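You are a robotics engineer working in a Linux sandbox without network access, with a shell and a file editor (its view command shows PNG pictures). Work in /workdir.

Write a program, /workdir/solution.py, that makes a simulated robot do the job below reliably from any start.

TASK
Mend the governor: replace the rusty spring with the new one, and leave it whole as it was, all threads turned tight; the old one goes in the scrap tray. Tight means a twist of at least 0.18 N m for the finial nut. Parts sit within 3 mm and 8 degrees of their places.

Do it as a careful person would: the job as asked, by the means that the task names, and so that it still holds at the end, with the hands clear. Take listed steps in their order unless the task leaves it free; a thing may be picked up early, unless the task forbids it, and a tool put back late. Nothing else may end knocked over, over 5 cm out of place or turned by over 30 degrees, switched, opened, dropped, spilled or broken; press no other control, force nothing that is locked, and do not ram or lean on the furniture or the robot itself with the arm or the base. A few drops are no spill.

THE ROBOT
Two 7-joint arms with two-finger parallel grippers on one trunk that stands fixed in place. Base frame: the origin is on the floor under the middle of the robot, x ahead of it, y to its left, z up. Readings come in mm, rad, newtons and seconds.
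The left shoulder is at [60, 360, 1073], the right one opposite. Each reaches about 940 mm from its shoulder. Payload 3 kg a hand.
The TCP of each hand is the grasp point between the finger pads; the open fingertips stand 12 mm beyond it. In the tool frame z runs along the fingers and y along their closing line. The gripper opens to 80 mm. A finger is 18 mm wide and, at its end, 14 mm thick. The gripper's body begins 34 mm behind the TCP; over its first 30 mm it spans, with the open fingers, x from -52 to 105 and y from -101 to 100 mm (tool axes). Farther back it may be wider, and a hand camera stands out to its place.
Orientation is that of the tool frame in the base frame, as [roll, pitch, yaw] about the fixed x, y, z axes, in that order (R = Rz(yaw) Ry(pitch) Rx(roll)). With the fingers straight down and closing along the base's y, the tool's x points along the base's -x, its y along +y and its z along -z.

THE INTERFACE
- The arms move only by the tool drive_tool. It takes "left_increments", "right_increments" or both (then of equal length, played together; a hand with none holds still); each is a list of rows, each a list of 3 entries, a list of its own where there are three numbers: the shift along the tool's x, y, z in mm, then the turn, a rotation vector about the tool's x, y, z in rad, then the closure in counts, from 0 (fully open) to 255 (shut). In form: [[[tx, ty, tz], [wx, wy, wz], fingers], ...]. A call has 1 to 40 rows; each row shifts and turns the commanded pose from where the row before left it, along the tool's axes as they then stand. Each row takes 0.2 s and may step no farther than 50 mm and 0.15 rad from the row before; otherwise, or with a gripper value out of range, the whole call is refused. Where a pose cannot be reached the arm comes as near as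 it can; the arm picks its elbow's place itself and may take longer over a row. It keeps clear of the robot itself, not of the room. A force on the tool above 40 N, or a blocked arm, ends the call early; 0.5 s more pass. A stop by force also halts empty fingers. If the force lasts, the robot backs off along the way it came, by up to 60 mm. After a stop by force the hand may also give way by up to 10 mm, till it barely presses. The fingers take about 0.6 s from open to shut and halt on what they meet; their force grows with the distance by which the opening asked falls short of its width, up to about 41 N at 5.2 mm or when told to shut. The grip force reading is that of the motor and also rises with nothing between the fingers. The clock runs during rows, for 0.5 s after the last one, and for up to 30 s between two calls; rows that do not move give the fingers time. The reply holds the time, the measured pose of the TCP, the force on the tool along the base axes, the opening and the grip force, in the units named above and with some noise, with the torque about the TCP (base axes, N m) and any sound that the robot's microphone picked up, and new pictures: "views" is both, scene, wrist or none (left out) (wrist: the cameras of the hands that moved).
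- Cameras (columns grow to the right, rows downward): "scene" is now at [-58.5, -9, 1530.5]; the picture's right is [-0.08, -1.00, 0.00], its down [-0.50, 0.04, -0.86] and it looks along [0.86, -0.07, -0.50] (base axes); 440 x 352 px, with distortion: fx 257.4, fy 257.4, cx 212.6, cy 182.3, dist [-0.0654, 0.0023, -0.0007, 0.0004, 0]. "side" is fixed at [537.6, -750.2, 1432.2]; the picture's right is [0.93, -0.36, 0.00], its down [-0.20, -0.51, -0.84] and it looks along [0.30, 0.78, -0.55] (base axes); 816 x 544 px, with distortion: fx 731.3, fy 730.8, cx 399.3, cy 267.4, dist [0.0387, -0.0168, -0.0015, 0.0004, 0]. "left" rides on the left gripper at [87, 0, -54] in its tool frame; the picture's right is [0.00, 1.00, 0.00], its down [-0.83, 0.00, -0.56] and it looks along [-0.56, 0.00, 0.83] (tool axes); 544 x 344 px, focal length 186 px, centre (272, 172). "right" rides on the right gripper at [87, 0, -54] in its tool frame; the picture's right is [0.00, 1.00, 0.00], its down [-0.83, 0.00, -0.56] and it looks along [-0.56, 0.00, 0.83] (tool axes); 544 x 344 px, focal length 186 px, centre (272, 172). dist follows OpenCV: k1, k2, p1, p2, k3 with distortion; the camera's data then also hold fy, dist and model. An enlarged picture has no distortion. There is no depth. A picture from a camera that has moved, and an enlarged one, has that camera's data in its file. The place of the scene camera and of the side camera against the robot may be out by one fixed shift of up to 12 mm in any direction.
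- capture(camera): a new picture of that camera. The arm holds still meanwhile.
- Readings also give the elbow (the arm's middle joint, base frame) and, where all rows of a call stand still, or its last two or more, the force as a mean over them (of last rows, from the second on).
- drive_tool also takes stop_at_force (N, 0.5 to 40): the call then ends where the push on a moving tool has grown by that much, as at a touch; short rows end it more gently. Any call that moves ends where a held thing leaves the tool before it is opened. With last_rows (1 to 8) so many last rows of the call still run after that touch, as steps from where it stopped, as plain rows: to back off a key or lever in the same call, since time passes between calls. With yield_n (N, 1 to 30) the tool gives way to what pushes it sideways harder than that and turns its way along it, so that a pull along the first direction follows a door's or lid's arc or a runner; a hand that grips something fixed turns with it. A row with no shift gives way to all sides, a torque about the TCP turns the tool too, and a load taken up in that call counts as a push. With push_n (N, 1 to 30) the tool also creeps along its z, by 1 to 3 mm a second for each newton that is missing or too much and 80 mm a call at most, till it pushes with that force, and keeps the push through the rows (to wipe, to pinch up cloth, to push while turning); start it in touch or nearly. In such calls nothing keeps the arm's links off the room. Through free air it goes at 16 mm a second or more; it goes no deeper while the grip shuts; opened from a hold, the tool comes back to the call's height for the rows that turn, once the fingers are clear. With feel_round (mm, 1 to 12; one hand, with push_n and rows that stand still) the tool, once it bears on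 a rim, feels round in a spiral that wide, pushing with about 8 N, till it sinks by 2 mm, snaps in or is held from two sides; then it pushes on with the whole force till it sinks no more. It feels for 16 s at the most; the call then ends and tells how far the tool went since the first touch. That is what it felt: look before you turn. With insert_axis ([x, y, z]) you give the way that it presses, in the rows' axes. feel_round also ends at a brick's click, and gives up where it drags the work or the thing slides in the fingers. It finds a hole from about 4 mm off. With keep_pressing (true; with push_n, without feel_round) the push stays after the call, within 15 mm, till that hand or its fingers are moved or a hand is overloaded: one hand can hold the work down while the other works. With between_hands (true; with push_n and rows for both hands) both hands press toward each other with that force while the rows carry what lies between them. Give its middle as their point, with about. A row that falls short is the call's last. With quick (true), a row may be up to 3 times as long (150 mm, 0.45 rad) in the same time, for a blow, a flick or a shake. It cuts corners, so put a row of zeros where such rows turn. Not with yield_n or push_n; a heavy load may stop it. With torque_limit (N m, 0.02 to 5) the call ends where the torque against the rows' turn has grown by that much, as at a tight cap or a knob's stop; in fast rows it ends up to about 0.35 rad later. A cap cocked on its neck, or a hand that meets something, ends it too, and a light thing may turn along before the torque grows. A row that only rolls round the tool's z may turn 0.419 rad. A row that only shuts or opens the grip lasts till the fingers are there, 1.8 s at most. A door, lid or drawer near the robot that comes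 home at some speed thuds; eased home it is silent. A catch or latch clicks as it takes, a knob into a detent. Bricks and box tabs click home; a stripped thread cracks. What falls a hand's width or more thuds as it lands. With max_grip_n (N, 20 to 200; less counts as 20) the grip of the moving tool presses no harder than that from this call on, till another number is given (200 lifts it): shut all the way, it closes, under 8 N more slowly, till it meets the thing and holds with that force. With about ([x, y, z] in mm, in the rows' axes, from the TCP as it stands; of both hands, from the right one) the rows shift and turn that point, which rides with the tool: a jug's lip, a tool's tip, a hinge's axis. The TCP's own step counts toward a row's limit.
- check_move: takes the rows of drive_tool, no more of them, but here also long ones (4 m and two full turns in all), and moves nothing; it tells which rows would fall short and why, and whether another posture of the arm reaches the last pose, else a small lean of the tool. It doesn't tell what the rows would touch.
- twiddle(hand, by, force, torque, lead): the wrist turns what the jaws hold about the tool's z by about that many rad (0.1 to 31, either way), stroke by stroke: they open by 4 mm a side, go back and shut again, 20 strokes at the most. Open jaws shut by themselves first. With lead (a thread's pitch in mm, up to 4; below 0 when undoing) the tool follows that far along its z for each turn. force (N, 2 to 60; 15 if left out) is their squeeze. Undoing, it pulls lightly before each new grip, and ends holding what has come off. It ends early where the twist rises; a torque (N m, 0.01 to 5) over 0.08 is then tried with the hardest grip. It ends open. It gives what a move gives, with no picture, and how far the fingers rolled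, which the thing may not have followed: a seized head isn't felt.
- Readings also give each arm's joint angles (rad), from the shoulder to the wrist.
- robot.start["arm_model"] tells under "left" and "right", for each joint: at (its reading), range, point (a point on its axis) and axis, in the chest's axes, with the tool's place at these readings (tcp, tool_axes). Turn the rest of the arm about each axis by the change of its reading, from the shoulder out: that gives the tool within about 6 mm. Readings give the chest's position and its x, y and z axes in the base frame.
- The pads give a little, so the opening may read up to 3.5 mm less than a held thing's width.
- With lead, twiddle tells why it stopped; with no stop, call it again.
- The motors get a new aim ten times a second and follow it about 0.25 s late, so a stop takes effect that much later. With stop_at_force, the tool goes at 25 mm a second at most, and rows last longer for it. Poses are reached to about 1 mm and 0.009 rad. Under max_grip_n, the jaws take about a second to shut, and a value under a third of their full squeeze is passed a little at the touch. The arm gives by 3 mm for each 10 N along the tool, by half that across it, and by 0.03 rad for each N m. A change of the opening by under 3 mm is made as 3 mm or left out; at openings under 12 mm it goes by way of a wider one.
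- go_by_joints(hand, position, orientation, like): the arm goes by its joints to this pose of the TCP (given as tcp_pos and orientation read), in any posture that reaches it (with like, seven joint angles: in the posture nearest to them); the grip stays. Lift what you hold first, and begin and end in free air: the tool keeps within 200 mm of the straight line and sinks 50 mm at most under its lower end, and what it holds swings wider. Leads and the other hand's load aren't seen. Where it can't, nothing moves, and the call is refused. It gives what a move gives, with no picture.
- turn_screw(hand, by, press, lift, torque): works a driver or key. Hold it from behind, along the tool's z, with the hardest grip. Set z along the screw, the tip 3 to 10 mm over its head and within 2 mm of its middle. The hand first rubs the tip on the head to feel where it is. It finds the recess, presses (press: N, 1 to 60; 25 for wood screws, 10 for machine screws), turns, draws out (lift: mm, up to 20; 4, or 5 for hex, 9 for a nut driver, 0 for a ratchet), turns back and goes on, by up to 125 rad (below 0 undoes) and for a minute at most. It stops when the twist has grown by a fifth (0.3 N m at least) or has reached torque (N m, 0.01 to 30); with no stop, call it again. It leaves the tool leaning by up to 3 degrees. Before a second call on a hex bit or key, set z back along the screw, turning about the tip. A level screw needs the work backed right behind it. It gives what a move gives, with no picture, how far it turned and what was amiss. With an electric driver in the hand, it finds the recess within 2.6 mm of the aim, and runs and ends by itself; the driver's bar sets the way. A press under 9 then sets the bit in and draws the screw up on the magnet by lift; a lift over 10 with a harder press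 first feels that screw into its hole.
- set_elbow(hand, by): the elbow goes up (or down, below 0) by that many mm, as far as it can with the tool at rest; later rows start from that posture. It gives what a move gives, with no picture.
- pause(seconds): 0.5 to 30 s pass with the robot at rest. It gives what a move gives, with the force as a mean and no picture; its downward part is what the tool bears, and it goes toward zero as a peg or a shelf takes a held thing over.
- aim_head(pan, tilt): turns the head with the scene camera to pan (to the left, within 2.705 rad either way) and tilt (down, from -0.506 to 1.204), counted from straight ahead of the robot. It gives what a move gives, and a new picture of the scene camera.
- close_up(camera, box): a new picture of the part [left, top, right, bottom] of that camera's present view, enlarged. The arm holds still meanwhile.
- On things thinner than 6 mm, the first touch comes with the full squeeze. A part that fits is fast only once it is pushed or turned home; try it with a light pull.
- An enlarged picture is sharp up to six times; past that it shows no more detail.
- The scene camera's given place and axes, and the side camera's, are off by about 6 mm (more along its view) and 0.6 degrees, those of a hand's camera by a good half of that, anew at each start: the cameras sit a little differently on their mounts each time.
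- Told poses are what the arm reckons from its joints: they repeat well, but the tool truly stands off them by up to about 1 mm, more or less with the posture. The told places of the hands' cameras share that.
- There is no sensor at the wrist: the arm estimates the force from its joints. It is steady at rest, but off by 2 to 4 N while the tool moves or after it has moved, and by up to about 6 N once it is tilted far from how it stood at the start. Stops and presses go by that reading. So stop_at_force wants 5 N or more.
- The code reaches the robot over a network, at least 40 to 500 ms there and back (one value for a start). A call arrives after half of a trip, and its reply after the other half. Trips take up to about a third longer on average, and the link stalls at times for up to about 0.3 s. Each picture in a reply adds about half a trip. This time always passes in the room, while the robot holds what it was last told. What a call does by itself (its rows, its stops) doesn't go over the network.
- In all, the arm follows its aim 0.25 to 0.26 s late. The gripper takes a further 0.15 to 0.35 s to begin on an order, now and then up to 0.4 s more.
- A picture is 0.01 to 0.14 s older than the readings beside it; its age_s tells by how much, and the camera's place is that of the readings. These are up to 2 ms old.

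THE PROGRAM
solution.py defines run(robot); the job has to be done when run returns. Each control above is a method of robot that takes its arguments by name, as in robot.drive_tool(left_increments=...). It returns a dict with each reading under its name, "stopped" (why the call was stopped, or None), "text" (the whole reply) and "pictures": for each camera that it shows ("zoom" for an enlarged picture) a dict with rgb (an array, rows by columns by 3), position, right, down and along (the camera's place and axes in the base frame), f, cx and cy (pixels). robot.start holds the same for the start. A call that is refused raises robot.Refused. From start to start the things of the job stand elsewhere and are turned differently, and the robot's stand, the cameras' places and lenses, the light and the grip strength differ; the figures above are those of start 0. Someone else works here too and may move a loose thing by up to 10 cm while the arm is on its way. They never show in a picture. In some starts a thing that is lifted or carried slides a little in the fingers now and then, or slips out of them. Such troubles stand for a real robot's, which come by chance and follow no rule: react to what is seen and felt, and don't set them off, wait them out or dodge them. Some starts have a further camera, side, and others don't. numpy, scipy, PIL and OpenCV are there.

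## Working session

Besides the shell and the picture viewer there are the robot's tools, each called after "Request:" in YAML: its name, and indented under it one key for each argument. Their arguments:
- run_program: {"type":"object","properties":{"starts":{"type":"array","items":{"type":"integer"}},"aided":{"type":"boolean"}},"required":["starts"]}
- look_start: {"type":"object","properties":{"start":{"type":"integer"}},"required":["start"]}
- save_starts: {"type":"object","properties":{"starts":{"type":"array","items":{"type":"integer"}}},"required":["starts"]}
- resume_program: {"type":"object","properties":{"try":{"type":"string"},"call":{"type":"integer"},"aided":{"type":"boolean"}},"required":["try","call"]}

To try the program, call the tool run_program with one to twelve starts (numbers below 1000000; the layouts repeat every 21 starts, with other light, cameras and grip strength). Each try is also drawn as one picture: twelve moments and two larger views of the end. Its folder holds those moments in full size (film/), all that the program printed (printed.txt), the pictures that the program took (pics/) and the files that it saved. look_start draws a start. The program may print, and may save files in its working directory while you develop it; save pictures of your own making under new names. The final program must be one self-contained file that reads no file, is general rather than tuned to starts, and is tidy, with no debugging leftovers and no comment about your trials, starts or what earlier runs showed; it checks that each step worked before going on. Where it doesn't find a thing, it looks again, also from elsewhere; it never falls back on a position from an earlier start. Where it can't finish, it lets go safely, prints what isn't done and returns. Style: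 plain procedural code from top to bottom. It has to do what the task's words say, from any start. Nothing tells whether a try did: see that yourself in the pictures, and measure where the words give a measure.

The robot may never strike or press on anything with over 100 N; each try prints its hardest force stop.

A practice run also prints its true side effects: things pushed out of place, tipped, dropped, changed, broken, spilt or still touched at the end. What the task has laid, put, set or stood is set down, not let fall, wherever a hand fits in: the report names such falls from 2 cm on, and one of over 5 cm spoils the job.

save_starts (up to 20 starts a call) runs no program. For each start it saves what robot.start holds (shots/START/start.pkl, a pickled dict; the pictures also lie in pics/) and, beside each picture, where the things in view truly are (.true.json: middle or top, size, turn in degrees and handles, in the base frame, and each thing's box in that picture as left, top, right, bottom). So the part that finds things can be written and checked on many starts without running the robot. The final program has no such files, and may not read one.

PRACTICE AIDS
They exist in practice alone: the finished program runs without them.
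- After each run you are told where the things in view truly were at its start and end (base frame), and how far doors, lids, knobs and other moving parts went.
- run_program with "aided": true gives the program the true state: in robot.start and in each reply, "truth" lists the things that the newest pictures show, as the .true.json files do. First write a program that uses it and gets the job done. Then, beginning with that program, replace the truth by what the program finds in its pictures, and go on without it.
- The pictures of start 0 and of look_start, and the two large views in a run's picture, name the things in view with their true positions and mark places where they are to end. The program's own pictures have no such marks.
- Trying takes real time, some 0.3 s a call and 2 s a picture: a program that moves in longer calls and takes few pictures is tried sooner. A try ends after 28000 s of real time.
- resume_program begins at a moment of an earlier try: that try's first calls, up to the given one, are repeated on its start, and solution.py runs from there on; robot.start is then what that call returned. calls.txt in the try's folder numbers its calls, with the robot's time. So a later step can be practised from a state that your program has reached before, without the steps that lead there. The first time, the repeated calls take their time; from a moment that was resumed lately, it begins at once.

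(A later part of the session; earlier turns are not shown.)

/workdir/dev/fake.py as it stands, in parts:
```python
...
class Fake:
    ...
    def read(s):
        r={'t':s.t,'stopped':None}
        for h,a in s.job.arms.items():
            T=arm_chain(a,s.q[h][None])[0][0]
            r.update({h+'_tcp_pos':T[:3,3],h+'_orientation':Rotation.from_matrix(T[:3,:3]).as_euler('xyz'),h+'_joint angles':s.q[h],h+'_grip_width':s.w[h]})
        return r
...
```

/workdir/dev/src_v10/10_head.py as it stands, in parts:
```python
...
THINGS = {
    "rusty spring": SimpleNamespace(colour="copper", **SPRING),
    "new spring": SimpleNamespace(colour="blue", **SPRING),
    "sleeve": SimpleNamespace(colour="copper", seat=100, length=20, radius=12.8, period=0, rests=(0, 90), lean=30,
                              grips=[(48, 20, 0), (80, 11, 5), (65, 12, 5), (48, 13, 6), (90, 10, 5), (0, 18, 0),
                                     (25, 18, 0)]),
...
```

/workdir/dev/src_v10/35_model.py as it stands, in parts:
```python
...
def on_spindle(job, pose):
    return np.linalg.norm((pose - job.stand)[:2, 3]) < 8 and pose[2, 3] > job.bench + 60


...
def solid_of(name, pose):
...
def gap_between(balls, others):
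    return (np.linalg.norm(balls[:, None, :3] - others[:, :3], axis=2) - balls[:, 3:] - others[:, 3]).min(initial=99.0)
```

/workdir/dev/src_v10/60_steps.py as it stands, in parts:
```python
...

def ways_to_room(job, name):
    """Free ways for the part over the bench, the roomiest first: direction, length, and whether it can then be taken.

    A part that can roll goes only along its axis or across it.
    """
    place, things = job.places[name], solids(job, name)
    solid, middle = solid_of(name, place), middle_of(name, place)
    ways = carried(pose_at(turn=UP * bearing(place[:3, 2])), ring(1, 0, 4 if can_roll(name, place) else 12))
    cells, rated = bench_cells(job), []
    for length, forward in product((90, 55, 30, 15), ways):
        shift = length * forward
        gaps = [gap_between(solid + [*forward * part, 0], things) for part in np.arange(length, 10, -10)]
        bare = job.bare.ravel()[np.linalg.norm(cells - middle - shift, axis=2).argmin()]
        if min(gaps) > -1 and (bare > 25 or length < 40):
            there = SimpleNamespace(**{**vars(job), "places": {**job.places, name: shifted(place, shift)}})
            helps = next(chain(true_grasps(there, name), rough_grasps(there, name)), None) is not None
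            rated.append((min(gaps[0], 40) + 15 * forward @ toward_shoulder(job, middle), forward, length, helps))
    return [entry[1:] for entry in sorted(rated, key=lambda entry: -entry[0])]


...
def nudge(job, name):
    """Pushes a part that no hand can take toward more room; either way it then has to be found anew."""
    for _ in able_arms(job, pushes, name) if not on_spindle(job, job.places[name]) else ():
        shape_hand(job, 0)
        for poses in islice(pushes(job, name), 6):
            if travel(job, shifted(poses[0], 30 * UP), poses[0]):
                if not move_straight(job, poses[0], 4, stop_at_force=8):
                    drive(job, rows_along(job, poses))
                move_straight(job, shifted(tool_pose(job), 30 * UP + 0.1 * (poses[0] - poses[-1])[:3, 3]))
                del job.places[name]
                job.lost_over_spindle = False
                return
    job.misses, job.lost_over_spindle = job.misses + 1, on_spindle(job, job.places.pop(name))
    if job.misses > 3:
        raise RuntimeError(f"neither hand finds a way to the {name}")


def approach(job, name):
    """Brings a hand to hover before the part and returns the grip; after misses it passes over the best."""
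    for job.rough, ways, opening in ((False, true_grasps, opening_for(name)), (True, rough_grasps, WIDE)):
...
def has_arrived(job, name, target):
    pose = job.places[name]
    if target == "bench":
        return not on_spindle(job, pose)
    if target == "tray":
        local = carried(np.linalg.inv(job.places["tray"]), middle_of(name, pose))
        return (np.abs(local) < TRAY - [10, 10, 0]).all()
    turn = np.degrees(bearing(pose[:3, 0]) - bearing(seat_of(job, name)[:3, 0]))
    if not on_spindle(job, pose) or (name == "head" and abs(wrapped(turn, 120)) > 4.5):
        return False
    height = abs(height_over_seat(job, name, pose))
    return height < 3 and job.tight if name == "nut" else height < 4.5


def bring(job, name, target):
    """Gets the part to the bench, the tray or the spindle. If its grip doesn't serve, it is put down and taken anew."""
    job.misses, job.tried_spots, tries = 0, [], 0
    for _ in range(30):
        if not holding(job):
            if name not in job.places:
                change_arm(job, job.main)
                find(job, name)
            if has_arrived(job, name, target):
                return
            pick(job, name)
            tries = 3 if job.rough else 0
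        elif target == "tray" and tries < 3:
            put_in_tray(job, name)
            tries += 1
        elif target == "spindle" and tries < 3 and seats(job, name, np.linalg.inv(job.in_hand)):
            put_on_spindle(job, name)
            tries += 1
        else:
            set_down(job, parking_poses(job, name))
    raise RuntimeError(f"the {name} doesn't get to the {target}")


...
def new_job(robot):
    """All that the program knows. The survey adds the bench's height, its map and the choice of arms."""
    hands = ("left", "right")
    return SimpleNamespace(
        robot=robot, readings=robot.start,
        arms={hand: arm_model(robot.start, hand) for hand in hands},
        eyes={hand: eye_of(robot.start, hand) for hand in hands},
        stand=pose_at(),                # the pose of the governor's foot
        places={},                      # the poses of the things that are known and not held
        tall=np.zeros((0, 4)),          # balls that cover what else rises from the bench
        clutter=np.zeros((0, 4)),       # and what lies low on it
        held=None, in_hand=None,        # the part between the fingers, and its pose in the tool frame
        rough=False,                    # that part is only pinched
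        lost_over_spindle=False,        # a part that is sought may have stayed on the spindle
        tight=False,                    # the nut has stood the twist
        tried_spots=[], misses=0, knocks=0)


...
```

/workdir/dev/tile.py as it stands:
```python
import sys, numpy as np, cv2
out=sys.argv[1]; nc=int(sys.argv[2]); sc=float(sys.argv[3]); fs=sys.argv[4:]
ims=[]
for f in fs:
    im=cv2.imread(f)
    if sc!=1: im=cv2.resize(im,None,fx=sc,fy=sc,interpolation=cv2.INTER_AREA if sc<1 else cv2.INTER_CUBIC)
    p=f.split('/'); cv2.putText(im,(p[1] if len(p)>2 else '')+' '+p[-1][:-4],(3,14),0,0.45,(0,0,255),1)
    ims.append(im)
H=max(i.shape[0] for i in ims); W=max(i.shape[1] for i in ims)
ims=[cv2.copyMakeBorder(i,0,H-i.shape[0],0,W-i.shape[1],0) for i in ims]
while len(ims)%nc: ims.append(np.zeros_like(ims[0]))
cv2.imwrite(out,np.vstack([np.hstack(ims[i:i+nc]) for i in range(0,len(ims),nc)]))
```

```bash
cd /workdir && cat dev/src/50_motion.py; sed -n 1,207p dev/src/55_look.py
```

```text
# ---------------------------------------------------------------- moving

def call(job, control, **arguments):
    reply = getattr(job.robot, control)(**arguments)
    if "t" in reply:
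        job.readings = reply
    return reply


def reading(job, name):
    return np.array(job.readings[f"{job.hand}_{name}"], float)


def tool_pose(job):
    return pose_at(reading(job, "tcp_pos"), Rotation.from_euler("xyz", reading(job, "orientation")).as_rotvec())


def way(start, goal, stride, spin=0.0):
    """Poses in even steps from start to goal; the hand rolls the way round that is nearest to spin."""
    first, last = leaning(-start[:3, 2]), leaning(-goal[:3, 2])
    spin += wrapped(spin_of(goal) - spin_of(start) - spin)
    shift = goal[:3, 3] - start[:3, 3]
    count = int(max(np.linalg.norm(shift) / stride, (abs(spin) + np.linalg.norm(last - first)) / 0.13)) + 1
    return [pose_at(start[:3, 3] + part * shift, first + part * (last - first))
            @ hand_pose((0, 0, 0), np.degrees(spin_of(start) + part * spin), 0)
            for part in np.linspace(0, 1, count + 1)]


def rows_along(job, poses):
    steps = [np.linalg.inv(before) @ after for before, after in zip(poses, poses[1:])]
    return [[step[:3, 3].tolist(), Rotation.from_matrix(step[:3, :3]).as_rotvec().tolist(), job.arm.closure]
            for step in steps]


def drive(job, rows, **options):
    """Plays the rows and returns why they were stopped, or None."""
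    for first in range(0, len(rows), 40):
        reply = call(job, "drive_tool", **{f"{job.hand}_increments": rows[first:first + 40]}, **options)
        if reply["stopped"]:
            return reply["stopped"]
    return None


def move_straight(job, goal, stride=20, **options):
    return drive(job, rows_along(job, way(tool_pose(job), goal, stride)), **options)


def closure_for(opening):
    return int(round(255 * (1 - opening / 80)))


def set_opening(job, opening):
    job.arm.closure = closure_for(opening)
    drive(job, [[[0, 0, 0], [0, 0, 0], job.arm.closure]])


def rise(job, height, **options):
    return move_straight(job, shifted(tool_pose(job), height * UP), **options)


def shape_hand(job, opening):
    """Sets the empty hand's opening, after rising till nothing stands in the fingers' way."""
    sweep = np.concatenate([finger_boxes(width) for width in np.linspace(reading(job, "grip_width"), opening, 5)])
    for _ in range(4):
        if box_gap(sweep, seen_from(tool_pose(job), solids(job))) < 2:
            rise(job, 25, stop_at_force=10)
    set_opening(job, opening)


def within_reach(job, poses):
    """Asks the robot whether the arm would follow these poses, which begin at its present one."""
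    keep = np.unique(np.linspace(0, len(poses) - 1, 40).round().astype(int))
    reply = job.robot.check_move(**{f"{job.hand}_increments": rows_along(job, [poses[i] for i in keep])})
    return not reply.get(f"{job.hand} hand would fall short")


def way_is_free(job, legs, things):
    """Follows the legs with the arm's model and tries hand, arm and load against the things.

    The first leg, which rises, may be as tight as its start; those that go across keep more room.
    """
    joints, opening, room = reading(job, "joint angles")[None], float(reading(job, "grip_width")), [1.0]
    at_start = clearances(job, legs[0][0], joints[0], opening, things)
    for leg, needed in zip(legs, (np.minimum(at_start, 0) - 1, 6, 6, 6, -1)):
        for pose in leg[1:]:
            joints, room = postures(job.arm, pose[None], joints, 6, 0.0 if room[0] > 0.15 else 0.7)
            if room[0] < -0.3 or (clearances(job, pose, joints[0], opening, things) < needed).any():
                return False
            if job.held and gap_between(solid_of(job.held, pose @ job.in_hand), things) < np.max(needed):
                return False
    return True


def toward_shoulder(job, point):
    line = (job.arm.points[0] - point) * [1, 1, 0]
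    return line / np.linalg.norm(line)


def raised(job, pose, level):
    """The pose lifted to this level at least, and drawn in as far as the arm's length then asks."""
    lifted = shifted(pose, UP * max(level - pose[2, 3], 0))
    before, after = (carried(each, -207 * UP) - job.arm.points[0] for each in (pose, lifted))
    flat_reach = np.sqrt(max(max(790 ** 2, before @ before) - after[2] ** 2, 0))
    return shifted(lifted, max(np.linalg.norm(after[:2]) - flat_reach, 0) * toward_shoulder(job, pose[:3, 3]))


def plan_route(job, goal, onward):
    """Legs that go up, across and down to the goal, no higher than needed; None if there are none."""
    start, things, shoulder = tool_pose(job), solids(job), job.arm.points[0]
    joints, _ = natural_postures(job.arm, goal[None])
    spin = (joints[0, 6] - reading(job, "joint angles")[6]) * np.sign(job.arm.axes[6, 2])
    spin += wrapped(bearing(goal[:3, 3] - shoulder) - bearing(start[:3, 3] - shoulder))
    lowest = max(min(start[2, 3], goal[2, 3]), job.bench + 100)
    for draw, level in product((0, 100), np.arange(lowest, max(lowest, job.bench + 340) + 1, 30)):
        high = [raised(job, pose, level) for pose in (start, goal)]
        drawn = [shifted(pose, draw * toward_shoulder(job, pose[:3, 3])) for pose in high]
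        stops = [start, high[0], *drawn, high[1], goal]
        stride = 20 if job.held or level < job.bench + 280 else 35
        legs = [way(stops[i], stops[i + 1], stride, spin if i == 2 else 0.0) for i in range(5)]
        poses = [start] + [pose for leg in legs + [way(goal, onward, 20)] for pose in leg[1:]]
        if way_is_free(job, legs, things) and within_reach(job, poses):
            return [leg for leg in legs if not np.allclose(leg[0], leg[-1], atol=1e-3)]
    return None


def lift_elbow(job):
    """The elbow drifts aside as the hand rolls; this brings it back up."""
    joints, room = natural_postures(job.arm, tool_pose(job)[None])
    sunk = arm_chain(job.arm, joints)[1][0, 3] - arm_chain(job.arm, reading(job, "joint angles")[None])[1][0, 3]
    if room[0] > 0 and np.linalg.norm(sunk) > 70 and sunk[2] > 5:
        call(job, "set_elbow", hand=job.hand, by=float(sunk[2]))


def travel(job, goal, onward=None):
    """Goes through free air to the goal, if the arm could go onward from there; tells whether it arrived.

    After three knocks against something unseen it doesn't set out any more.
    """
    lift_elbow(job)
    legs = plan_route(job, goal, goal if onward is None else onward)
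    if legs is None or job.knocks >= 3:
        return False
    for leg in legs:
        stop = drive(job, rows_along(job, leg))
        if stop:
            job.knocks += "left the tool" not in stop
            return False
    return np.linalg.norm(tool_pose(job)[:3, 3] - goal[:3, 3]) < 5


def ranked(job, poses, opening, things, lift=0.0, wishes=0.0):
    """The indices of the poses that the hand can take and rise from, the roomiest first."""
    poses = np.array(poses)
    corners = box_corners(np.concatenate([HAND_BOXES, finger_boxes(opening)])).reshape(-1, 3)
    clear = np.flatnonzero((poses[:, 2, :3] @ corners.T).min(1) + poses[:, 2, 3] > job.bench + 1)
    if not len(clear):
        return []
    poses, wishes = poses[clear], np.broadcast_to(wishes, len(poses))[clear]
    joints, room = natural_postures(job.arm, poses)
    if lift:
        room = np.minimum(room, postures(job.arm, poses + pose_at(lift * UP) - np.eye(4), joints, 15)[1])
        things = np.vstack([things - [0, 0, drop, 0] for drop in range(0, 121, 15)])
        things = things[things[:, 2] > job.bench]
    gaps = np.array([clearances(job, pose, angles, opening, things).min() if spare > 0.03 else -1.0
                     for pose, angles, spare in zip(poses, joints, room)])
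    roll = np.abs(joints[:, 6] - reading(job, "joint angles")[6])
    merit = np.sqrt(np.clip(gaps, 0, 15) / 15) + np.minimum(room, 0.5) * 1.5 - 0.05 * roll + wishes
    return [clear[i] for i in np.argsort(-merit) if gaps[i] > 0]


def take_arm(job, hand):
    job.hand, job.arm = hand, job.arms[hand]


def rest_pose(job):
    shoulder = job.arm.points[0]
    return hand_pose(shoulder + [330, 20 * np.sign(shoulder[1]), 190], 180, 0)


def rest_arm(job):
    """Brings the hand back to a place before its own shoulder or, failing that, up over everything."""
    if not travel(job, rest_pose(job)):
        move_straight(job, raised(job, tool_pose(job), job.bench + 420), 10, stop_at_force=10)


def unwind(job):
    """If shoulder or wrist has turned over on the way, the arm rises and goes to its rest in its usual posture."""
    swing, lift, *_, bend, _ = reading(job, "joint angles")
    if bend > 0 and (abs(swing) < 1.7 or lift > 0):
        return
    rest_arm(job)
    rest = rest_pose(job)
    if tool_pose(job)[2, 3] > job.bench + SPINDLE_TIP + 30:
        with suppress(job.robot.Refused):
            call(job, "go_by_joints", hand=job.hand, position=rest[:3, 3].tolist(),
                 orientation=Rotation.from_matrix(rest[:3, :3]).as_euler("xyz").tolist(),
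                 like=natural_postures(job.arm, rest[None])[0][0].tolist())


def change_arm(job, hand):
    if hand != job.hand:
        rest_arm(job)
        take_arm(job, hand)


def able_arms(job, ways, *arguments):
    """Changes in turn to each arm for which ways(job, ...) has something to offer, and yields there."""
    for hand in (job.main, job.helper):
        active = job.hand
        take_arm(job, hand)
        able = next(ways(job, *arguments), None)
        take_arm(job, active)
        if able:
            change_arm(job, hand)
            yield


# ---------------------------------------------------------------- looking with the hand's camera

def eye_of(start, hand):
    """The hand's camera: its told seat on the tool, and the correction to that once it is known."""
    view = view_of(start["pictures"][hand])
    tool = pose_at(start[f"{hand}_tcp_pos"], Rotation.from_euler("xyz", start[f"{hand}_orientation"]).as_rotvec())
    return SimpleNamespace(seat=np.linalg.inv(tool) @ view.told, mount=np.eye(4), cast=view.cast, f=view.f,
                           centre=view.centre)


def camera_at(job, tool):
    eye = job.eyes[job.hand]
    return SimpleNamespace(pose=tool @ eye.seat @ eye.mount, f=eye.f, centre=eye.centre, dist=(0, 0))


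def look(job, point=None, span=100):
    """A new view: all that the camera sees, or so many mm round the point, enlarged."""
    eye, tool = job.eyes[job.hand], tool_pose(job)
    if point is None:
        picture = call(job, "capture", camera=job.hand)["pictures"][job.hand]
    else:
        camera = camera_at(job, tool)
        depth = (point - camera.pose[:3, 3]) @ camera.pose[:3, 2]
        half = eye.centre * np.clip(span / 2 / depth * eye.f / eye.centre[1], 1 / 6, 0.9)
        middle = np.clip(pixels(camera, point), half, 2 * eye.centre - half)
        box = np.concatenate([middle - half, middle + half]).astype(int).tolist()
        picture = call(job, "close_up", camera=job.hand, box=box)["pictures"]["zoom"]
    view = view_of(picture, eye.cast, eye.mount)
    view.covers = list(carried(tool, box_corners(finger_boxes(float(reading(job, "grip_width"))))))
    return view


def circle_over(job, centre, height):
    """Turns the hand over the centre so that its camera faces four ways, and yields at each."""
    toward = toward_shoulder(job, centre)
    sense = np.sign(job.arm.axes[6, 2])
    rolled = np.sign(reading(job, "joint angles")[6] - job.arm.limits[6].mean()) or 1
    for turn in rolled * sense * np.array([135, 45, -45, -135]):
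        heading = np.degrees(bearing(toward)) - 45 * sense + turn
        if travel(job, hand_pose(centre + 70 * toward + height * UP, heading, 0)):
            yield


def span_of(name):
    return {"tray": 170, "head": 85}.get(name, 50)


def two_views(job, name, point, span):
    """Enlarged views of a thing at this point, from two sides that nothing hides."""
    things, views = solids(job, name), []
    heights = (170, 240) if name == "tray" else (90, 150, 230)
    poses = [hand_pose(point + back * toward_shoulder(job, point) + height * UP, heading, 0)
             for back, height, heading in product((0, 70, 150), heights, range(0, 360, 30))]

    def worth(pose):
        camera = camera_at(job, pose)
        eye = camera.pose[:3, 3]
        line = (eye - point) / np.linalg.norm(eye - point)
        across, down = pixels(camera, point) / camera.centre - 1
        if abs(across) > 0.6 or not -0.7 < down < 0.1 or rod_gap(point + 35 * line, eye, 18, things) < 0:
            return -9.0
        apart = min([0.9] + [np.linalg.norm(line + rays(view, pixels(view, point)[None])) for view in views])
        hidden = max(-rod_gap(point + 15 * line, eye, 12, things), 0)
        return 3 * apart - np.linalg.norm(eye - point) / 150 - 2 * abs(line[2] - 0.8) - hidden / 12

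    for _ in range(2):
        order = ranked(job, poses, float(reading(job, "grip_width")), solids(job), 0, [worth(pose) for pose in poses])
        if any(travel(job, poses[i]) for i in order[:5]):
            views.append(look(job, point, span))
    return views


def note(job, name, pose):
    """Notes a thing's pose, lifted as far as it would reach into the bench."""
    job.places[name] = shifted(pose, max(job.bench - lowest_of(name, pose), 0) * UP)


def seen_on_spindle(job, name):
    """Looks whether a part that was lost over the spindle is on it, and notes it if so."""
    seat = seat_of(job, name)
    turns = np.arange(0, 2, 0.35) if name == "head" else [0]
    guesses = [seat @ pose_at(height * UP, turn * UP)
               for height, turn in product(np.arange(0, SPINDLE_TIP - THINGS[name].seat, 7), turns)]
    views = two_views(job, name, middle_of(name, seat), 120)
    pose, found = best_pose(name, views, guesses, [0.5, 0.5, 4, 0.02, 0.02, 0.2])
    if found > SURE and height_over_seat(job, name, pose) > -3:
        job.places[name] = pose
    return name in job.places


def find(job, name, views=()):
    """Seeks a thing, in these views first and then from other places, and notes its pose."""
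    job.places.pop(name, None)
    for turn, offset in enumerate(((0, 0, 0), (-60, 90, 30), (-60, -90, 30), (0, 0, 0))):
        unwind(job)
        if job.lost_over_spindle and seen_on_spindle(job, name):
            return
        views = views or [look(job) for _ in circle_over(job, job.stand[:3, 3] + offset, 300)]
        if len(views) > 2:
            map_bench(job, views)
            for spot in likely_places(job, name, views, known_pieces(job) if turn < 3 else ())[:3]:
                pose, found = lying_pose(name, two_views(job, name, spot + 14 * UP, 45 + span_of(name)), spot)
                if found > SURE:
                    note(job, name, pose)
                    return
        views = ()
    raise RuntimeError(f"the {name} is nowhere to be seen")


def learn_eye(job, name):
    """Finds how the helping hand's camera sits from a part whose pose is known; forgets that if it is gone."""
    pose = job.places[name]
    views = two_views(job, name, middle_of(name, pose), 110)
    _, mount, found = fit_with_camera(views, THINGS[name].colour, *shape_of(name), pose, [0.5, 0.5, 0.5, 0])
    if found > SURE / 2:
        job.eyes[job.hand].mount = mount
    else:
        del job.places[name]
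    return name in job.places


def confirm(job, name):
    """Looks from where the hand is whether the thing is at its noted pose; corrects or forgets that."""
    pose = job.places.pop(name)
    job.lost_over_spindle, spread = on_spindle(job, pose), [4, 4, 0.3, 0, 0, 0.15]
    if job.lost_over_spindle:
        pose, spread = pose_at([*job.stand[:2, 3], pose[2, 3]], UP * bearing(pose[:3, 0])), [1, 1, 2.5, 0, 0, 0.1]
    view = look(job, middle_of(name, pose), 30 + span_of(name))
    if not job.lost_over_spindle:
        view.covers.append(carried(job.stand, drum(20, 42, 61)[:, [2, 0, 1]] + PULLEY_HEIGHT * UP))
    pose, found = best_pose(name, [view], [pose], spread)
    if found > SURE - 0.1:
        note(job, name, pose)
    return name in job.places


def confirm_tray(job):
    """Looks from two sides whether the tray is still in its place, and seeks it if not."""
    tray, job.lost_over_spindle = job.places["tray"], False
    pose, found = best_pose("tray", two_views(job, "tray", middle_of("tray", tray), 215), [tray], [6, 6, 0, 0, 0, 0.1])
    if found > SURE:
        job.places["tray"] = pose
    else:
        find(job, "tray")


def fit_governor(job, views, stand):
    """Finds the whole governor's pose and the seat of the camera that took these views."""
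    head, nut = pose_at(UP * THINGS["head"].seat, UP * np.radians(30)), pose_at(UP * THINGS["nut"].seat)
    (balls, hubs), (knobs, _) = shape_of("head"), shape_of("nut")
    pieces = [carried(head, ball) for ball in balls] + [carried(nut, knob) for knob in knobs]
    covers = [carried(head, hub) for hub in hubs] + [drum(13.5, 72, 120), drum(17.5, 64, 72)]
    job.stand, job.eyes[job.hand].mount, found = fit_with_camera(views, "brass", pieces, covers, stand, [5, 5, 10, 0.1])
    job.bench = job.stand[2, 3]
    return found


def survey(job, foot):
    """Measures the governor near this foot and maps the bench; returns the views, or None if it isn't there."""
    job.stand, job.bench, job.tall = pose_at(foot), foot[2], balls_at(foot + 160 * UP, 70)
    pairs, close = [], []
    for _ in circle_over(job, foot, 335):
        high = look(job)
        move_straight(job, shifted(tool_pose(job), -45 * UP))
        pairs.append((high, look(job)))
        close.append(look(job, foot + 150 * UP, 110))
    if len(pairs) < 3 or fit_governor(job, close, rough_governor([high for high, _ in pairs], foot)) < SURE:
        return None
    views = job.first_views = [view for pair in pairs for view in pair]

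    def make_map():
        for view in views:
            view.pose = view.told @ job.eyes[job.hand].mount
        job.stand = pulley_side(job.stand, views)
        job.tall = tall_things(pairs, job.stand)
        job.places = {name: seat_of(job, name) for name in ("rusty spring", "sleeve", "head", "nut")}
        map_bench(job, views)

    make_map()
    for tilt, height in ((0, 250), (48, 240)):
        poses = [hand_pose(job.stand[:3, 3] + height * UP, heading, tilt) for heading in range(0, 360, 10)]
        if any(travel(job, poses[i]) for i in ranked(job, poses, 80, solids(job))[:5]):
            close.append(look(job, job.stand[:3, 3] + 150 * UP))
    fit_governor(job, close, job.stand)
    make_map()
    return views


def find_governor(job):
    """Spots the governor, chooses the arm that suits it and surveys it; looks round if it must."""
    views = [view_of(job.robot.start["pictures"][camera]) for camera in ("scene", "left", "right")]
    for pan in (0.5, -0.5, 0.0):
        foot, _ = spot_governor(views)
        job.bench = foot[2]
        job.main, job.helper = sorted(job.arms, key=lambda hand: abs(
            np.linalg.norm((foot - job.arms[hand].points[0])[:2]) - 690))
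        take_arm(job, job.helper)
        change_arm(job, job.main)
        surveyed = survey(job, foot)
        if surveyed:
            return surveyed
        views.append(look(job))
        rest_arm(job)
        views.append(view_of(call(job, "aim_head", pan=pan, tilt=0.8)["pictures"]["scene"]))
    raise RuntimeError("the governor is nowhere to be seen")
```

```bash
cd /workdir && cat dev/mk.sh dev/x_base.py; ls dev/*.py | head -60; sed -n 255,336p solution.py; sed -n 150,262p runs/096_start1029/calls.txt | tr '\n' ';' | cut -c1-3000; ls runs/077_start1008
```

```text
#!/bin/bash
cd /workdir
if [ "$1" = final ]; then cat dev/src/*.py > solution.py; else cat dev/src/*.py dev/dbg.py "$@" > solution.py; fi
python -m py_compile solution.py && (python -m pyflakes solution.py 2>/dev/null || true)


def resumed(robot, run):
    job = _pickle.load(open(__import__('glob').glob(f'/workdir/runs/{run}/dump*_ready.pkl')[0], 'rb'))['job']
    job.robot, job.readings, job.misses, job.tried_spots, job.knocks = robot, robot.start, 0, [], 0
    job.arm.closure = closure_for(float(reading(job, 'grip_width'))); _D.job = job
    return job


def show(job, tag, name='finial nut'):
    look(job, tool_pose(job)[:3, 3], 70); t = _D.truth.get(name, {})
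    print(tag, 't', job.readings['t'], 'tcp', reading(job, 'tcp_pos'), 'tilt', round(180 - tilt_of(tool_pose(job)), 1), 'w', reading(job, 'grip_width'), 'F', reading(job, 'contact_force'), 'q7', reading(job, 'joint angles')[6], '| true', t.get('centre'), t.get('tilt'), t.get('yaw'))
dev/col.py
dev/dbg.py
dev/drops.py
dev/fake.py
dev/final_v10.py
dev/final_v9.py
dev/grid.py
dev/ik0.py
dev/lib0.py
dev/list.py
dev/mont.py
dev/off.py
dev/pre.py
dev/s1.py
dev/t1.py
dev/t10.py
dev/t11.py
dev/t2.py
dev/t3.py
dev/t4.py
dev/t5.py
dev/t6.py
dev/t7.py
dev/t8.py
dev/t9.py
dev/t_315.py
dev/t_315b.py
dev/t_84.py
dev/t_bare.py
dev/t_cf.py
dev/t_cf2.py
dev/t_coarse.py
dev/t_conf.py
dev/t_dim.py
dev/t_dims.py
dev/t_dump.py
dev/t_eye.py
dev/t_fits.py
dev/t_flip.py
dev/t_follow.py
dev/t_gov.py
dev/t_hand.py
dev/t_headset.py
dev/t_inhand.py
dev/t_l0.py
dev/t_lost.py
dev/t_lost2.py
dev/t_lying.py
dev/t_lying2.py
dev/t_lying3.py
dev/t_map.py
dev/t_off.py
dev/t_one.py
dev/t_opt.py
dev/t_opt2.py
dev/t_ortho.py
dev/t_plan.py
dev/t_push.py
dev/t_push2.py
dev/t_push3.py
    return [drum(THINGS[name].radius, 0, THINGS[name].length)], []


def middle_of(name, pose):
    return carried(pose, UP * THINGS[name].length / 2)


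def lowest_of(name, pose):
    return carried(pose, np.vstack(sum(shape_of(name), [])))[:, 2].min()


def resting(name, spot, heading, tilt, roll=0):
    """The pose of a thing that rests on the spot, rolled about its bore and tilted toward the heading (degrees)."""
    pose = pose_at(turn=Rotation.from_euler("ZYZ", [heading, tilt, roll], degrees=True).as_rotvec())
    return shifted(pose, spot - [*middle_of(name, pose)[:2], lowest_of(name, pose)])


def seat_of(job, name):
    """The part's pose in the whole governor."""
    return job.stand @ pose_at(UP * THINGS[name].seat, UP * np.radians(30))


def height_over_seat(job, name, pose):
    return pose[2, 3] - job.bench - THINGS[name].seat


def alike(name, pose):
    """The poses in which the part would take up the same room, its bore pointing the same way."""
    return [pose @ pose_at(turn=UP * np.radians(angle)) for angle in range(0, 360, THINGS[name].period or 10)]


def on_spindle(job, pose):
    return np.linalg.norm((pose - job.stand)[:2, 3]) < 8 and pose[2, 3] > job.bench + 60


def balls_at(points, radius):
    points = np.reshape(points, (-1, 3))
    return np.column_stack([points, np.full(len(points), radius)])


def solid_of(name, pose):
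    if name == "tray":
        grid = lattice(np.linspace(-1, 1, 15), np.linspace(-1, 1, 19), [1]) * (TRAY - [3, 3, 1])
        return balls_at(carried(pose, np.vstack([*grid[[0, -1], :, 0], *grid[:, [0, -1], 0]])), 3.0)
    part = THINGS[name]
    heights = np.arange(4, 14 if name == "nut" else part.length, 6.0)
    rim = np.vstack([ring(part.radius - 4, height, 8) for height in heights])
    balls = [balls_at(carried(pose, rim), 4.0), balls_at(carried(pose, UP * (part.length - 5)), 5.0)]
    if name == "head":
        balls.append(balls_at(carried(pose, BALL_CENTRES), BALL_RADIUS))
    return np.vstack(balls)


def stand_solid(stand):
    """Base plate, bolts, pedestal, gear, pulley and spindle; the stand's x points at the pulley."""
    pulley = np.vstack([ring(13, reach, 10)[:, [2, 0, 1]] + PULLEY_HEIGHT * UP for reach in (48, 55)])
    pedestal = np.vstack([ring(*level, 14) for level in ((17, 9), (14, 26), (13, 36), (13, 46), (12, 67))])
    shapes = [(lattice(np.linspace(-44, 44, 15), np.linspace(-34, 34, 12), [4]), 4), (pedestal, 5),
              (BOLTS - 2 * UP, 6), (lattice([20, 32], [0], [40, 53]), 10), (pulley, 6),
              (lattice([0], [0], np.arange(72, SPINDLE_TIP - 3, 3)), 4)]
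    return np.vstack([balls_at(carried(stand, points), radius) for points, radius in shapes])


def solids(job, *without):
    """All that is known to stand on the bench, and the other arm's column, as rows of x, y, z and radius."""
    loose = [solid_of(name, pose) for name, pose in job.places.items() if name not in without]
    column = job.arm.points[0] * [1, -1, 1] - np.outer(np.arange(0, 301, 60), UP)
    return np.vstack([job.tall, stand_solid(job.stand), balls_at(column, 115), *loose])


def known_pieces(job):
    """Convex pieces that cover the governor's column and the parts whose places are known."""
    pieces = [carried(job.stand, drum(19, 8, 72)), carried(job.stand, drum(4, 72, SPINDLE_TIP))]
    for name, pose in job.places.items():
        pieces += [carried(pose, piece) for piece in sum(shape_of(name), []) if name != "tray"]
    return pieces


def gap_between(balls, others):
    return (np.linalg.norm(balls[:, None, :3] - others[:, :3], axis=2) - balls[:, 3:] - others[:, 3]).min(initial=99.0)


150 539.6 s drive_tool;151 540.2 s close_up;152 572.1 s drive_tool;153 602.5 s check_move;154 604.1 s drive_tool;155 611.5 s drive_tool;156 613.5 s drive_tool;157 616.1 s drive_tool;158 617.8 s drive_tool;159 619.3 s drive_tool;160 620.0 s check_move;161 622.0 s drive_tool;162 625.0 s drive_tool;163 625.5 s capture;164 626.3 s check_move;165 629.9 s drive_tool;166 630.4 s capture;167 631.3 s check_move;168 635.0 s drive_tool;169 635.5 s capture;170 636.3 s check_move;171 639.9 s drive_tool;172 640.4 s capture;173 641.5 s check_move;174 645.0 s drive_tool;175 645.5 s close_up;176 646.6 s check_move;177 648.5 s drive_tool;178 656.1 s drive_tool;179 657.8 s drive_tool;180 658.3 s close_up;181 661.8 s drive_tool;182 663.8 s check_move;183 665.8 s drive_tool;184 674.2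 s drive_tool;185 676.6 s drive_tool;186 677.1 s close_up;187 678.6 s drive_tool;188 681.5 s drive_tool;189 683.6 s drive_tool;190 685.8 s drive_tool;191 688.4 s check_move;192 691.2 s drive_tool;193 694.4 s drive_tool;194 697.2 s drive_tool;195 698.4 s drive_tool;196 701.9 s drive_tool;197 703.5 s drive_tool;198 705.4 s drive_tool;199 705.9 s check_move;200 707.4 s drive_tool;201 711.7 s drive_tool;202 712.3 s capture;203 713.1 s check_move;204 716.7 s drive_tool;205 717.2 s capture;206 718.0 s check_move;207 721.6 s drive_tool;208 722.1 s capture;209 723.0 s check_move;210 726.6 s drive_tool;211 727.1 s capture;212 728.3 s check_move;213 731.5 s drive_tool;214 732.1 s close_up;215 733.1 s check_move;216 739.1 s drive_tool;217 739.6 s close_up;218 741.3 s drive_tool;219 742.1 s check_move;220 749.2 s drive_tool;221 750.6 s drive_tool;222 751.1 s close_up;223 752.6 s drive_tool;224 755.4 s drive_tool;225 757.0 s drive_tool;226 759.3 s drive_tool;227 760.4 s check_move;228 762.4 s drive_tool;229 771.4 s drive_tool;230 773.2 s drive_tool;231 773.7 s close_up;232 775.2 s drive_tool;233 777.6 s drive_tool;234 779.9 s drive_tool;235 782.4 s drive_tool;236 788.6 s drive_tool;237 790.2 s drive_tool;238 799.0 s drive_tool;239 800.6 s drive_tool;240 802.2 s drive_tool;241 804.2 s drive_tool;242 804.7 s close_up;243 806.6 s drive_tool;244 809.2 s set_elbow;245 809.8 s check_move;246 811.0 s drive_tool;247 813.6 s drive_tool;248 815.0 s drive_tool;249 815.6 s close_up;250 817.1 s drive_tool;251 820.0 s drive_tool;252 821.6 s drive_tool;253 823.8 s drive_tool;254 824.7 s check_move;255 827.0 s drive_tool;256 830.6 s drive_tool;257 832.2 s drive_tool;258 832.9 s check_move;259 836.1 s drive_tool;260 836.6 s close_up;261 837.6 s check_move;262 843.0 s drive_tool;
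calls.txt
dump01_ready.pkl
dump02_travel.pkl
dump03_travel.pkl
film
film.png
fit01.jpg
fit01.pkl
fit02.jpg
fit02.pkl
fit03.jpg
fit03.pkl
fit04.jpg
fit04.pkl
fit05.jpg
fit05.pkl
fit06.jpg
fit06.pkl
fit07.jpg
fit07.pkl
fit08.jpg
fit08.pkl
fit09.jpg
fit09.pkl
fit10.jpg
fit10.pkl
fit11.jpg
fit11.pkl
fit12.jpg
fit12.pkl
fit13.jpg
fit13.pkl
fit14.jpg
fit14.pkl
fit15.jpg
fit15.pkl
fit16.jpg
fit16.pkl
fit17.jpg
fit17.pkl
fit18.jpg
fit18.pkl
fit19.jpg
fit19.pkl
fit20.jpg
fit20.pkl
fit21.jpg
fit21.pkl
fit22.jpg
fit22.pkl
fit23.jpg
fit23.pkl
fit24.jpg
fit24.pkl
fit25.jpg
fit25.pkl
fit26.jpg
fit26.pkl
fit27.jpg
fit27.pkl
fit28.jpg
fit28.pkl
fit29.jpg
fit29.pkl
fit30.jpg
fit30.pkl
fit31.jpg
fit31.pkl
fit32.jpg
fit32.pkl
fit33.jpg
fit33.pkl
fit34.jpg
fit34.pkl
fit35.jpg
fit35.pkl
fit36.jpg
fit36.pkl
fit37.jpg
fit37.pkl
fit38.jpg
fit38.pkl
fit39.jpg
fit39.pkl
fit40.jpg
fit40.pkl
fit41.jpg
fit41.pkl
fit42.jpg
fit42.pkl
fit43.jpg
fit43.pkl
fit44.jpg
fit44.pkl
fit45.jpg
fit45.pkl
fit46.jpg
fit46.pkl
fit47.jpg
fit47.pkl
fit48.jpg
fit48.pkl
fit49.jpg
fit49.pkl
fit50.jpg
fit50.pkl
fit51.jpg
fit51.pkl
fit52.jpg
fit52.pkl
fit53.jpg
fit53.pkl
fit54.jpg
fit54.pkl
fit55.jpg
fit55.pkl
fit56.jpg
fit56.pkl
fit57.jpg
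fit57.pkl
log.txt
pics
printed.txt
solution.py
```

```bash
cd /workdir && cat dev/dbg.py | head -90; ls runs/096_start1029/pics/*.png | tail -52 | tr '\n' ' '; python dev/tile.py /tmp/t1029.png 4 0.55 $(ls runs/096_start1029/pics/*_zoom.png | tail -24 | head -16)
```

```text
# ================= development logging (not part of the final program)
import time as _time, pickle as _pickle
np.set_printoptions(precision=1, suppress=True, linewidth=200)
_D = SimpleNamespace(truth={}, n=0, log=open('log.txt', 'w'), job=None, depth=0)
_TN = {'new spring': 'spring', 'rusty spring': 'rusty spring', 'sleeve': 'governor sleeve', 'head': 'three-ball governor head', 'nut': 'finial nut', 'tray': 'scrap tray'}
def _log(*a):
    t = _D.job.readings.get('t', 0) if _D.job else 0
    print(f"{t:6.1f} #{_D.calls:3d}", '  ' * _D.depth, *a, file=_D.log, flush=True)
_D.calls = 0
_call = call
def call(job, control, **kw):
    _D.job = job
    r = _call(job, control, **kw); _D.calls += 1
    if r.get('truth'):
        tr = r['truth']; tr = tr['things'] if isinstance(tr, dict) and 'things' in tr else tr
        _D.truth = {t['name']: t for t in tr}
    if r.get('stopped') or control in ('twiddle', 'set_elbow', 'go_by_joints') or 'feel_round' in kw or 'heard' in r.get('text', '') or 'sound' in r.get('text', ''):
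        extra = [l for l in r['text'].split('\n') if not l.startswith(('left_', 'right_', 't:', 'chest', 'head', 'left joints', 'right joints'))]
        _log('  >', control, {k: v for k, v in kw.items() if 'increments' not in k and k != 'insert_axis'}, 'tcp', reading(job, 'tcp_pos'), 'w', reading(job, 'grip_width'), 'F', reading(job, 'contact_force'), '|', ' '.join(extra).replace('the force on the tool changed by as much as was asked', 'touch').replace('; the commanded pose is now the measured one', '')[:300], reading(job, 'elbow') if control == 'set_elbow' else f"Mz {reading(job, 'moment')[2]:.2f}" if 'torque_limit' in kw else '')
    return r
_within = within_reach
def within_reach(job, poses):
    real = job.robot; got = {}
    def cm(**k):
        got.update(real.check_move(**k)); return got
    job.robot = SimpleNamespace(check_move=cm)
    try: ok = _within(job, poses)
    finally: job.robot = real
    _D.calls += 1
    if not ok: _log('  check_move: short', poses[-1][:3, 3], len(poses), 'top', round(max(p[2, 3] for p in poses)), got.get('text', '').split('(', 1)[-1][:110])
    return ok
_best = best_pose
def best_pose(name, views, guesses, spread, axes=np.eye(3)):
    pose, found = _best(name, views, guesses, spread, axes)
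    t = _D.truth.get(_TN[name]); m = middle_of(name, pose); ex = ''
    if t and 'centre' in t: ex = f"| err {m - np.array(t['centre'])} true tilt {t.get('tilt')} yaw {t.get('yaw')}"
    _D.n += 1
    _log(f"  fit{_D.n} {name} found {found:.2f} mid {m} tilt {np.degrees(np.arccos(np.clip(pose[2,2],-1,1))):.1f} moved {m - middle_of(name, guesses[0])}", ex)
    ims = []
    for v in views:
        im = np.ascontiguousarray((np.clip(v.rgb, 0, 1) * 255).astype(np.uint8)[:, :, ::-1])
        pts, _ = outline(sight(v, THINGS[name].colour, *shape_of(name)), pose)
        for p in pixels(v, carried(pose, pts)): cv2.circle(im, (int(round(p[0] * 16)), int(round(p[1] * 16))), 12, (0, 255, 0), -1, cv2.LINE_AA, 4)
        cv2.putText(im, f"{_D.n} {name} {found:.2f}", (5, 25), 0, 0.8, (0, 255, 255), 2); ims.append(cv2.copyMakeBorder(im, 0, max(0, 400 - im.shape[0]), 0, 0, 0)[:400])
    if ims: cv2.imwrite(f'fit{_D.n:02d}.jpg', np.hstack(ims))
    _pickle.dump(dict(name=name, views=[SimpleNamespace(**{**vars(v), 'rgb': (np.clip(v.rgb, 0, 1.27) * 200).astype(np.uint8)}) for v in views], guesses=guesses, spread=spread, axes=axes, truth=t, pose=pose), open(f'fit{_D.n:02d}.pkl', 'wb'))
    return pose, found
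def _wrap(fname, show=None):
    f = globals()[fname]
    def g(job, *a, **k):
        _D.job = job; t0 = _time.process_time()
        _log(fname, *[x for x in a if isinstance(x, (str, int))]); _D.depth += 1
        try: r = f(job, *a, **k)
        finally: _D.depth -= 1
        if show: _log('  =', fname, show(job, r), f'cpu {_time.process_time() - t0:.1f}')
        return r
    globals()[fname] = g
def _hp(job):
    T = tool_pose(job); return f"tcp {T[:3,3]} tilt {np.degrees(np.arccos(np.clip(-T[2,2],-1,1))):.0f} head {np.degrees(spin_of(T)):.0f} q {np.array2string(reading(job,'joint angles'),precision=2)} w {reading(job,'grip_width')} g {reading(job,'grip_force')}"
_wrap('survey', lambda job, r: f"{job.hand} stand {job.stand[:3,3]} yaw {np.degrees(bearing(job.stand[:3,0])):.1f} mount {job.eyes[job.hand].mount[:3,3]}")
_wrap('pick', lambda job, r: f"held {job.held} " + _hp(job))
_wrap('carry', lambda job, r: (f"goal {r[:3,3]} " if r is not None else 'None ') + _hp(job))
_wrap('lower', lambda job, r: f"{r:.1f}")
_wrap('tighten', lambda job, r: r)
for _f in ('bring', 'find', 'set_down', 'put_on_spindle', 'put_in_tray', 'nudge', 'give_up'): _wrap(_f)
_travel = travel
def _dump(job, tag, **more):
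    _D.m = getattr(_D, 'm', 0) + 1
    if _D.m < 12: _pickle.dump(dict(job=SimpleNamespace(**{**{k: v for k, v in vars(job).items() if k != 'robot'}, 'readings': {k: v for k, v in job.readings.items() if k != 'pictures'}}), **more), open(f'dump{_D.m:02d}_{tag}.pkl', 'wb'))
    return _D.m
def travel(job, goal, *a):
    ok = _travel(job, goal, *a)
    if not ok: _log('  travel failed to', goal[:3, 3], 'dump', _dump(job, 'travel', goal=goal), _hp(job))
    e = reading(job, 'elbow')
    if abs(e[1]) > 490: _log('  elbow out', e)
    return ok
_bring = bring
def bring(job, *a):
    if a == ('nut', 'bench'): _dump(job, 'ready')
    try: return _bring(job, *a)
    except Exception:
        _D.m = min(getattr(_D, 'm', 0), 10); _dump(job, 'fail'); raise

_pushes = pushes
def pushes(job, name):
    for p in _pushes(job, name):
        s, e = (p[1] if len(p) == 3 else p[0]), p[-1]
        _log('  push', (e - s)[:3, 3], 'swing', round(Rotation.from_matrix(e[:3, :3] @ s[:3, :3].T).magnitude(), 2), 'start', s[:3, 3], 'spin', round(np.degrees(spin_of(s)))); yield p
runs/096_start1029/pics/144_zoom.png runs/096_start1029/pics/147_zoom.png runs/096_start1029/pics/151_zoom.png runs/096_start1029/pics/160_right.png runs/096_start1029/pics/163_right.png runs/096_start1029/pics/166_right.png runs/096_start1029/pics/169_right.png runs/096_start1029/pics/173_zoom.png runs/096_start1029/pics/176_zoom.png runs/096_start1029/pics/190_right.png runs/096_start1029/pics/193_right.png runs/096_start1029/pics/197_right.png runs/096_start1029/pics/200_right.png runs/096_start1029/pics/203_zoom.png runs/096_start1029/pics/208_zoom.png runs/096_start1029/pics/215_zoom.png runs/096_start1029/pics/232_right.png runs/096_start1029/pics/235_right.png runs/096_start1029/pics/238_right.png runs/096_start1029/pics/241_right.png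 runs/096_start1029/pics/244_zoom.png runs/096_start1029/pics/247_zoom.png runs/096_start1029/pics/253_zoom.png runs/096_start1029/pics/262_zoom.png runs/096_start1029/pics/274_zoom.png runs/096_start1029/pics/281_zoom.png runs/096_start1029/pics/293_zoom.png runs/096_start1029/pics/296_zoom.png runs/096_start1029/pics/299_right.png runs/096_start1029/pics/302_right.png runs/096_start1029/pics/305_right.png runs/096_start1029/pics/308_right.png runs/096_start1029/pics/311_zoom.png runs/096_start1029/pics/314_zoom.png runs/096_start1029/pics/319_right.png runs/096_start1029/pics/322_right.png runs/096_start1029/pics/325_right.png runs/096_start1029/pics/329_right.png runs/096_start1029/pics/332_zoom.png runs/096_start1029/pics/335_zoom.png runs/096_start1029/pics/340_right.png runs/096_start1029/pics/343_right.png runs/096_start1029/pics/346_right.png runs/096_start1029/pics/349_right.png runs/096_start1029/pics/352_zoom.png runs/096_start1029/pics/355_zoom.png runs/096_start1029/pics/360_right.png runs/096_start1029/pics/363_right.png runs/096_start1029/pics/366_right.png runs/096_start1029/pics/369_right.png runs/096_start1029/pics/372_zoom.png runs/096_start1029/pics/375_zoom.png 
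```

View /tmp/t1029.png

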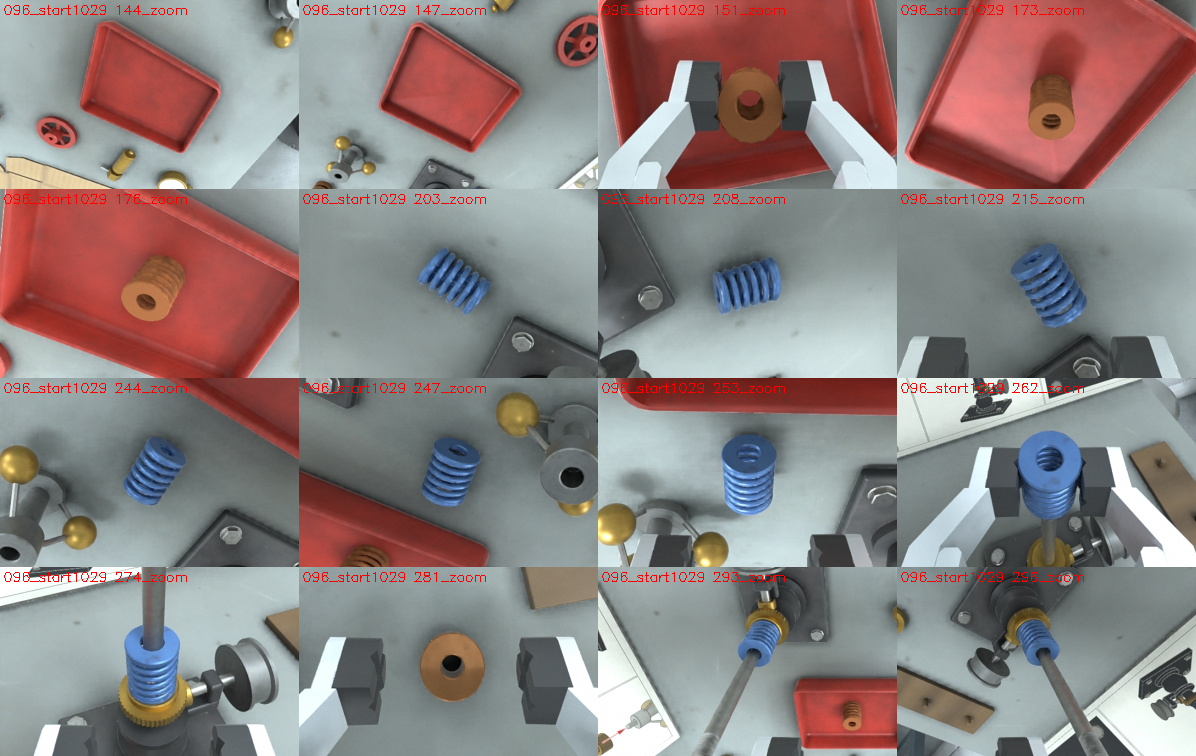

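```bash
cd /workdir && python - <<'EOF'
p='dev/src/60_steps.py'
s=open(p).read()

s=s.replace('''def ways_to_room(job, name):
''','''def crowding(job, name):
    """The parts that lie close beside this one and belong above it on the spindle."""
    solid = solid_of(name, job.places[name])
    return [other for other, pose in job.places.items()
            if other != "tray" and THINGS[other].seat > THINGS[name].seat and not on_spindle(job, pose)
            and gap_between(solid, solid_of(other, pose)) < 20]


def ways_to_room(job, name):
''',1)

s=s.replace('''    """Pushes a part that no hand can take toward more room; either way it then has to be found anew."""
''','''    """Makes room round a part that no hand can take: pushes it or, failing that, parks its neighbour elsewhere."""
''',1)
s=s.replace('''                job.lost_over_spindle = False
                return
    job.misses, job.lost_over_spindle = job.misses + 1, on_spindle(job, job.places.pop(name))
    if job.misses > 3:
''','''                job.lost_over_spindle = False
                return
    misses = job.misses
    for other in crowding(job, name)[:1]:
        job.keep_clear = solid_of(name, job.places[name]) + [0, 0, 0, 20]
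        bring(job, other, "side")
    job.misses, job.lost_over_spindle = misses + 1, on_spindle(job, job.places.pop(name))
    if job.misses > 3:
''',1)
s=s.replace('''    if target == "tray":
        local =''','''    if target == "side":
        return gap_between(solid_of(name, pose), job.keep_clear) > 0
    if target == "tray":
        local =''',1)
s=s.replace('''    """Gets the part to the bench, the tray or the spindle. If its grip doesn't serve, it is put down and taken anew."""
''','''    """Gets the part to the bench, the side, the tray or the spindle. If its grip doesn't serve, it is taken anew."""
''',1)
s=s.replace('''        held=None, in_hand=None, ''','''        keep_clear=np.zeros((0, 4)),    # the room that a crowded part needs
        held=None, in_hand=None, ''',1)
open(p,'w').write(s)
EOF
diff dev/src_v10/60_steps.py dev/src/60_steps.py; dev/mk.sh; sed -n 262,272p runs/096_start1029/calls.txt
```

```text
89a90,97
> def crowding(job, name):
>     """The parts that lie close beside this one and belong above it on the spindle."""
>     solid = solid_of(name, job.places[name])
>     return [other for other, pose in job.places.items()
>             if other != "tray" and THINGS[other].seat > THINGS[name].seat and not on_spindle(job, pose)
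>             and gap_between(solid, solid_of(other, pose)) < 20]
> 
> 
286c294
<     """Pushes a part that no hand can take toward more room; either way it then has to be found anew."""
---
>     """Makes room round a part that no hand can take: pushes it or, failing that, parks its neighbour elsewhere."""
297c305,309
<     job.misses, job.lost_over_spindle = job.misses + 1, on_spindle(job, job.places.pop(name))
---
>     misses = job.misses
>     for other in crowding(job, name)[:1]:
>         job.keep_clear = solid_of(name, job.places[name]) + [0, 0, 0, 20]
>         bring(job, other, "side")
>     job.misses, job.lost_over_spindle = misses + 1, on_spindle(job, job.places.pop(name))
466a479,480
>     if target == "side":
>         return gap_between(solid_of(name, pose), job.keep_clear) > 0
478c492
<     """Gets the part to the bench, the tray or the spindle. If its grip doesn't serve, it is put down and taken anew."""
---
>     """Gets the part to the bench, the side, the tray or the spindle. If its grip doesn't serve, it is taken anew."""
522a537
>         keep_clear=np.zeros((0, 4)),    # the room that a crowded part needs
262 843.0 s drive_tool
263 843.5 s close_up
264 844.5 s check_move
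265 846.7 s drive_tool
266 847.2 s capture
267 848.0 s check_move
268 851.6 s drive_tool
269 852.0 s capture
270 852.9 s check_move
271 856.4 s drive_tool
272 857.0 s capture
```

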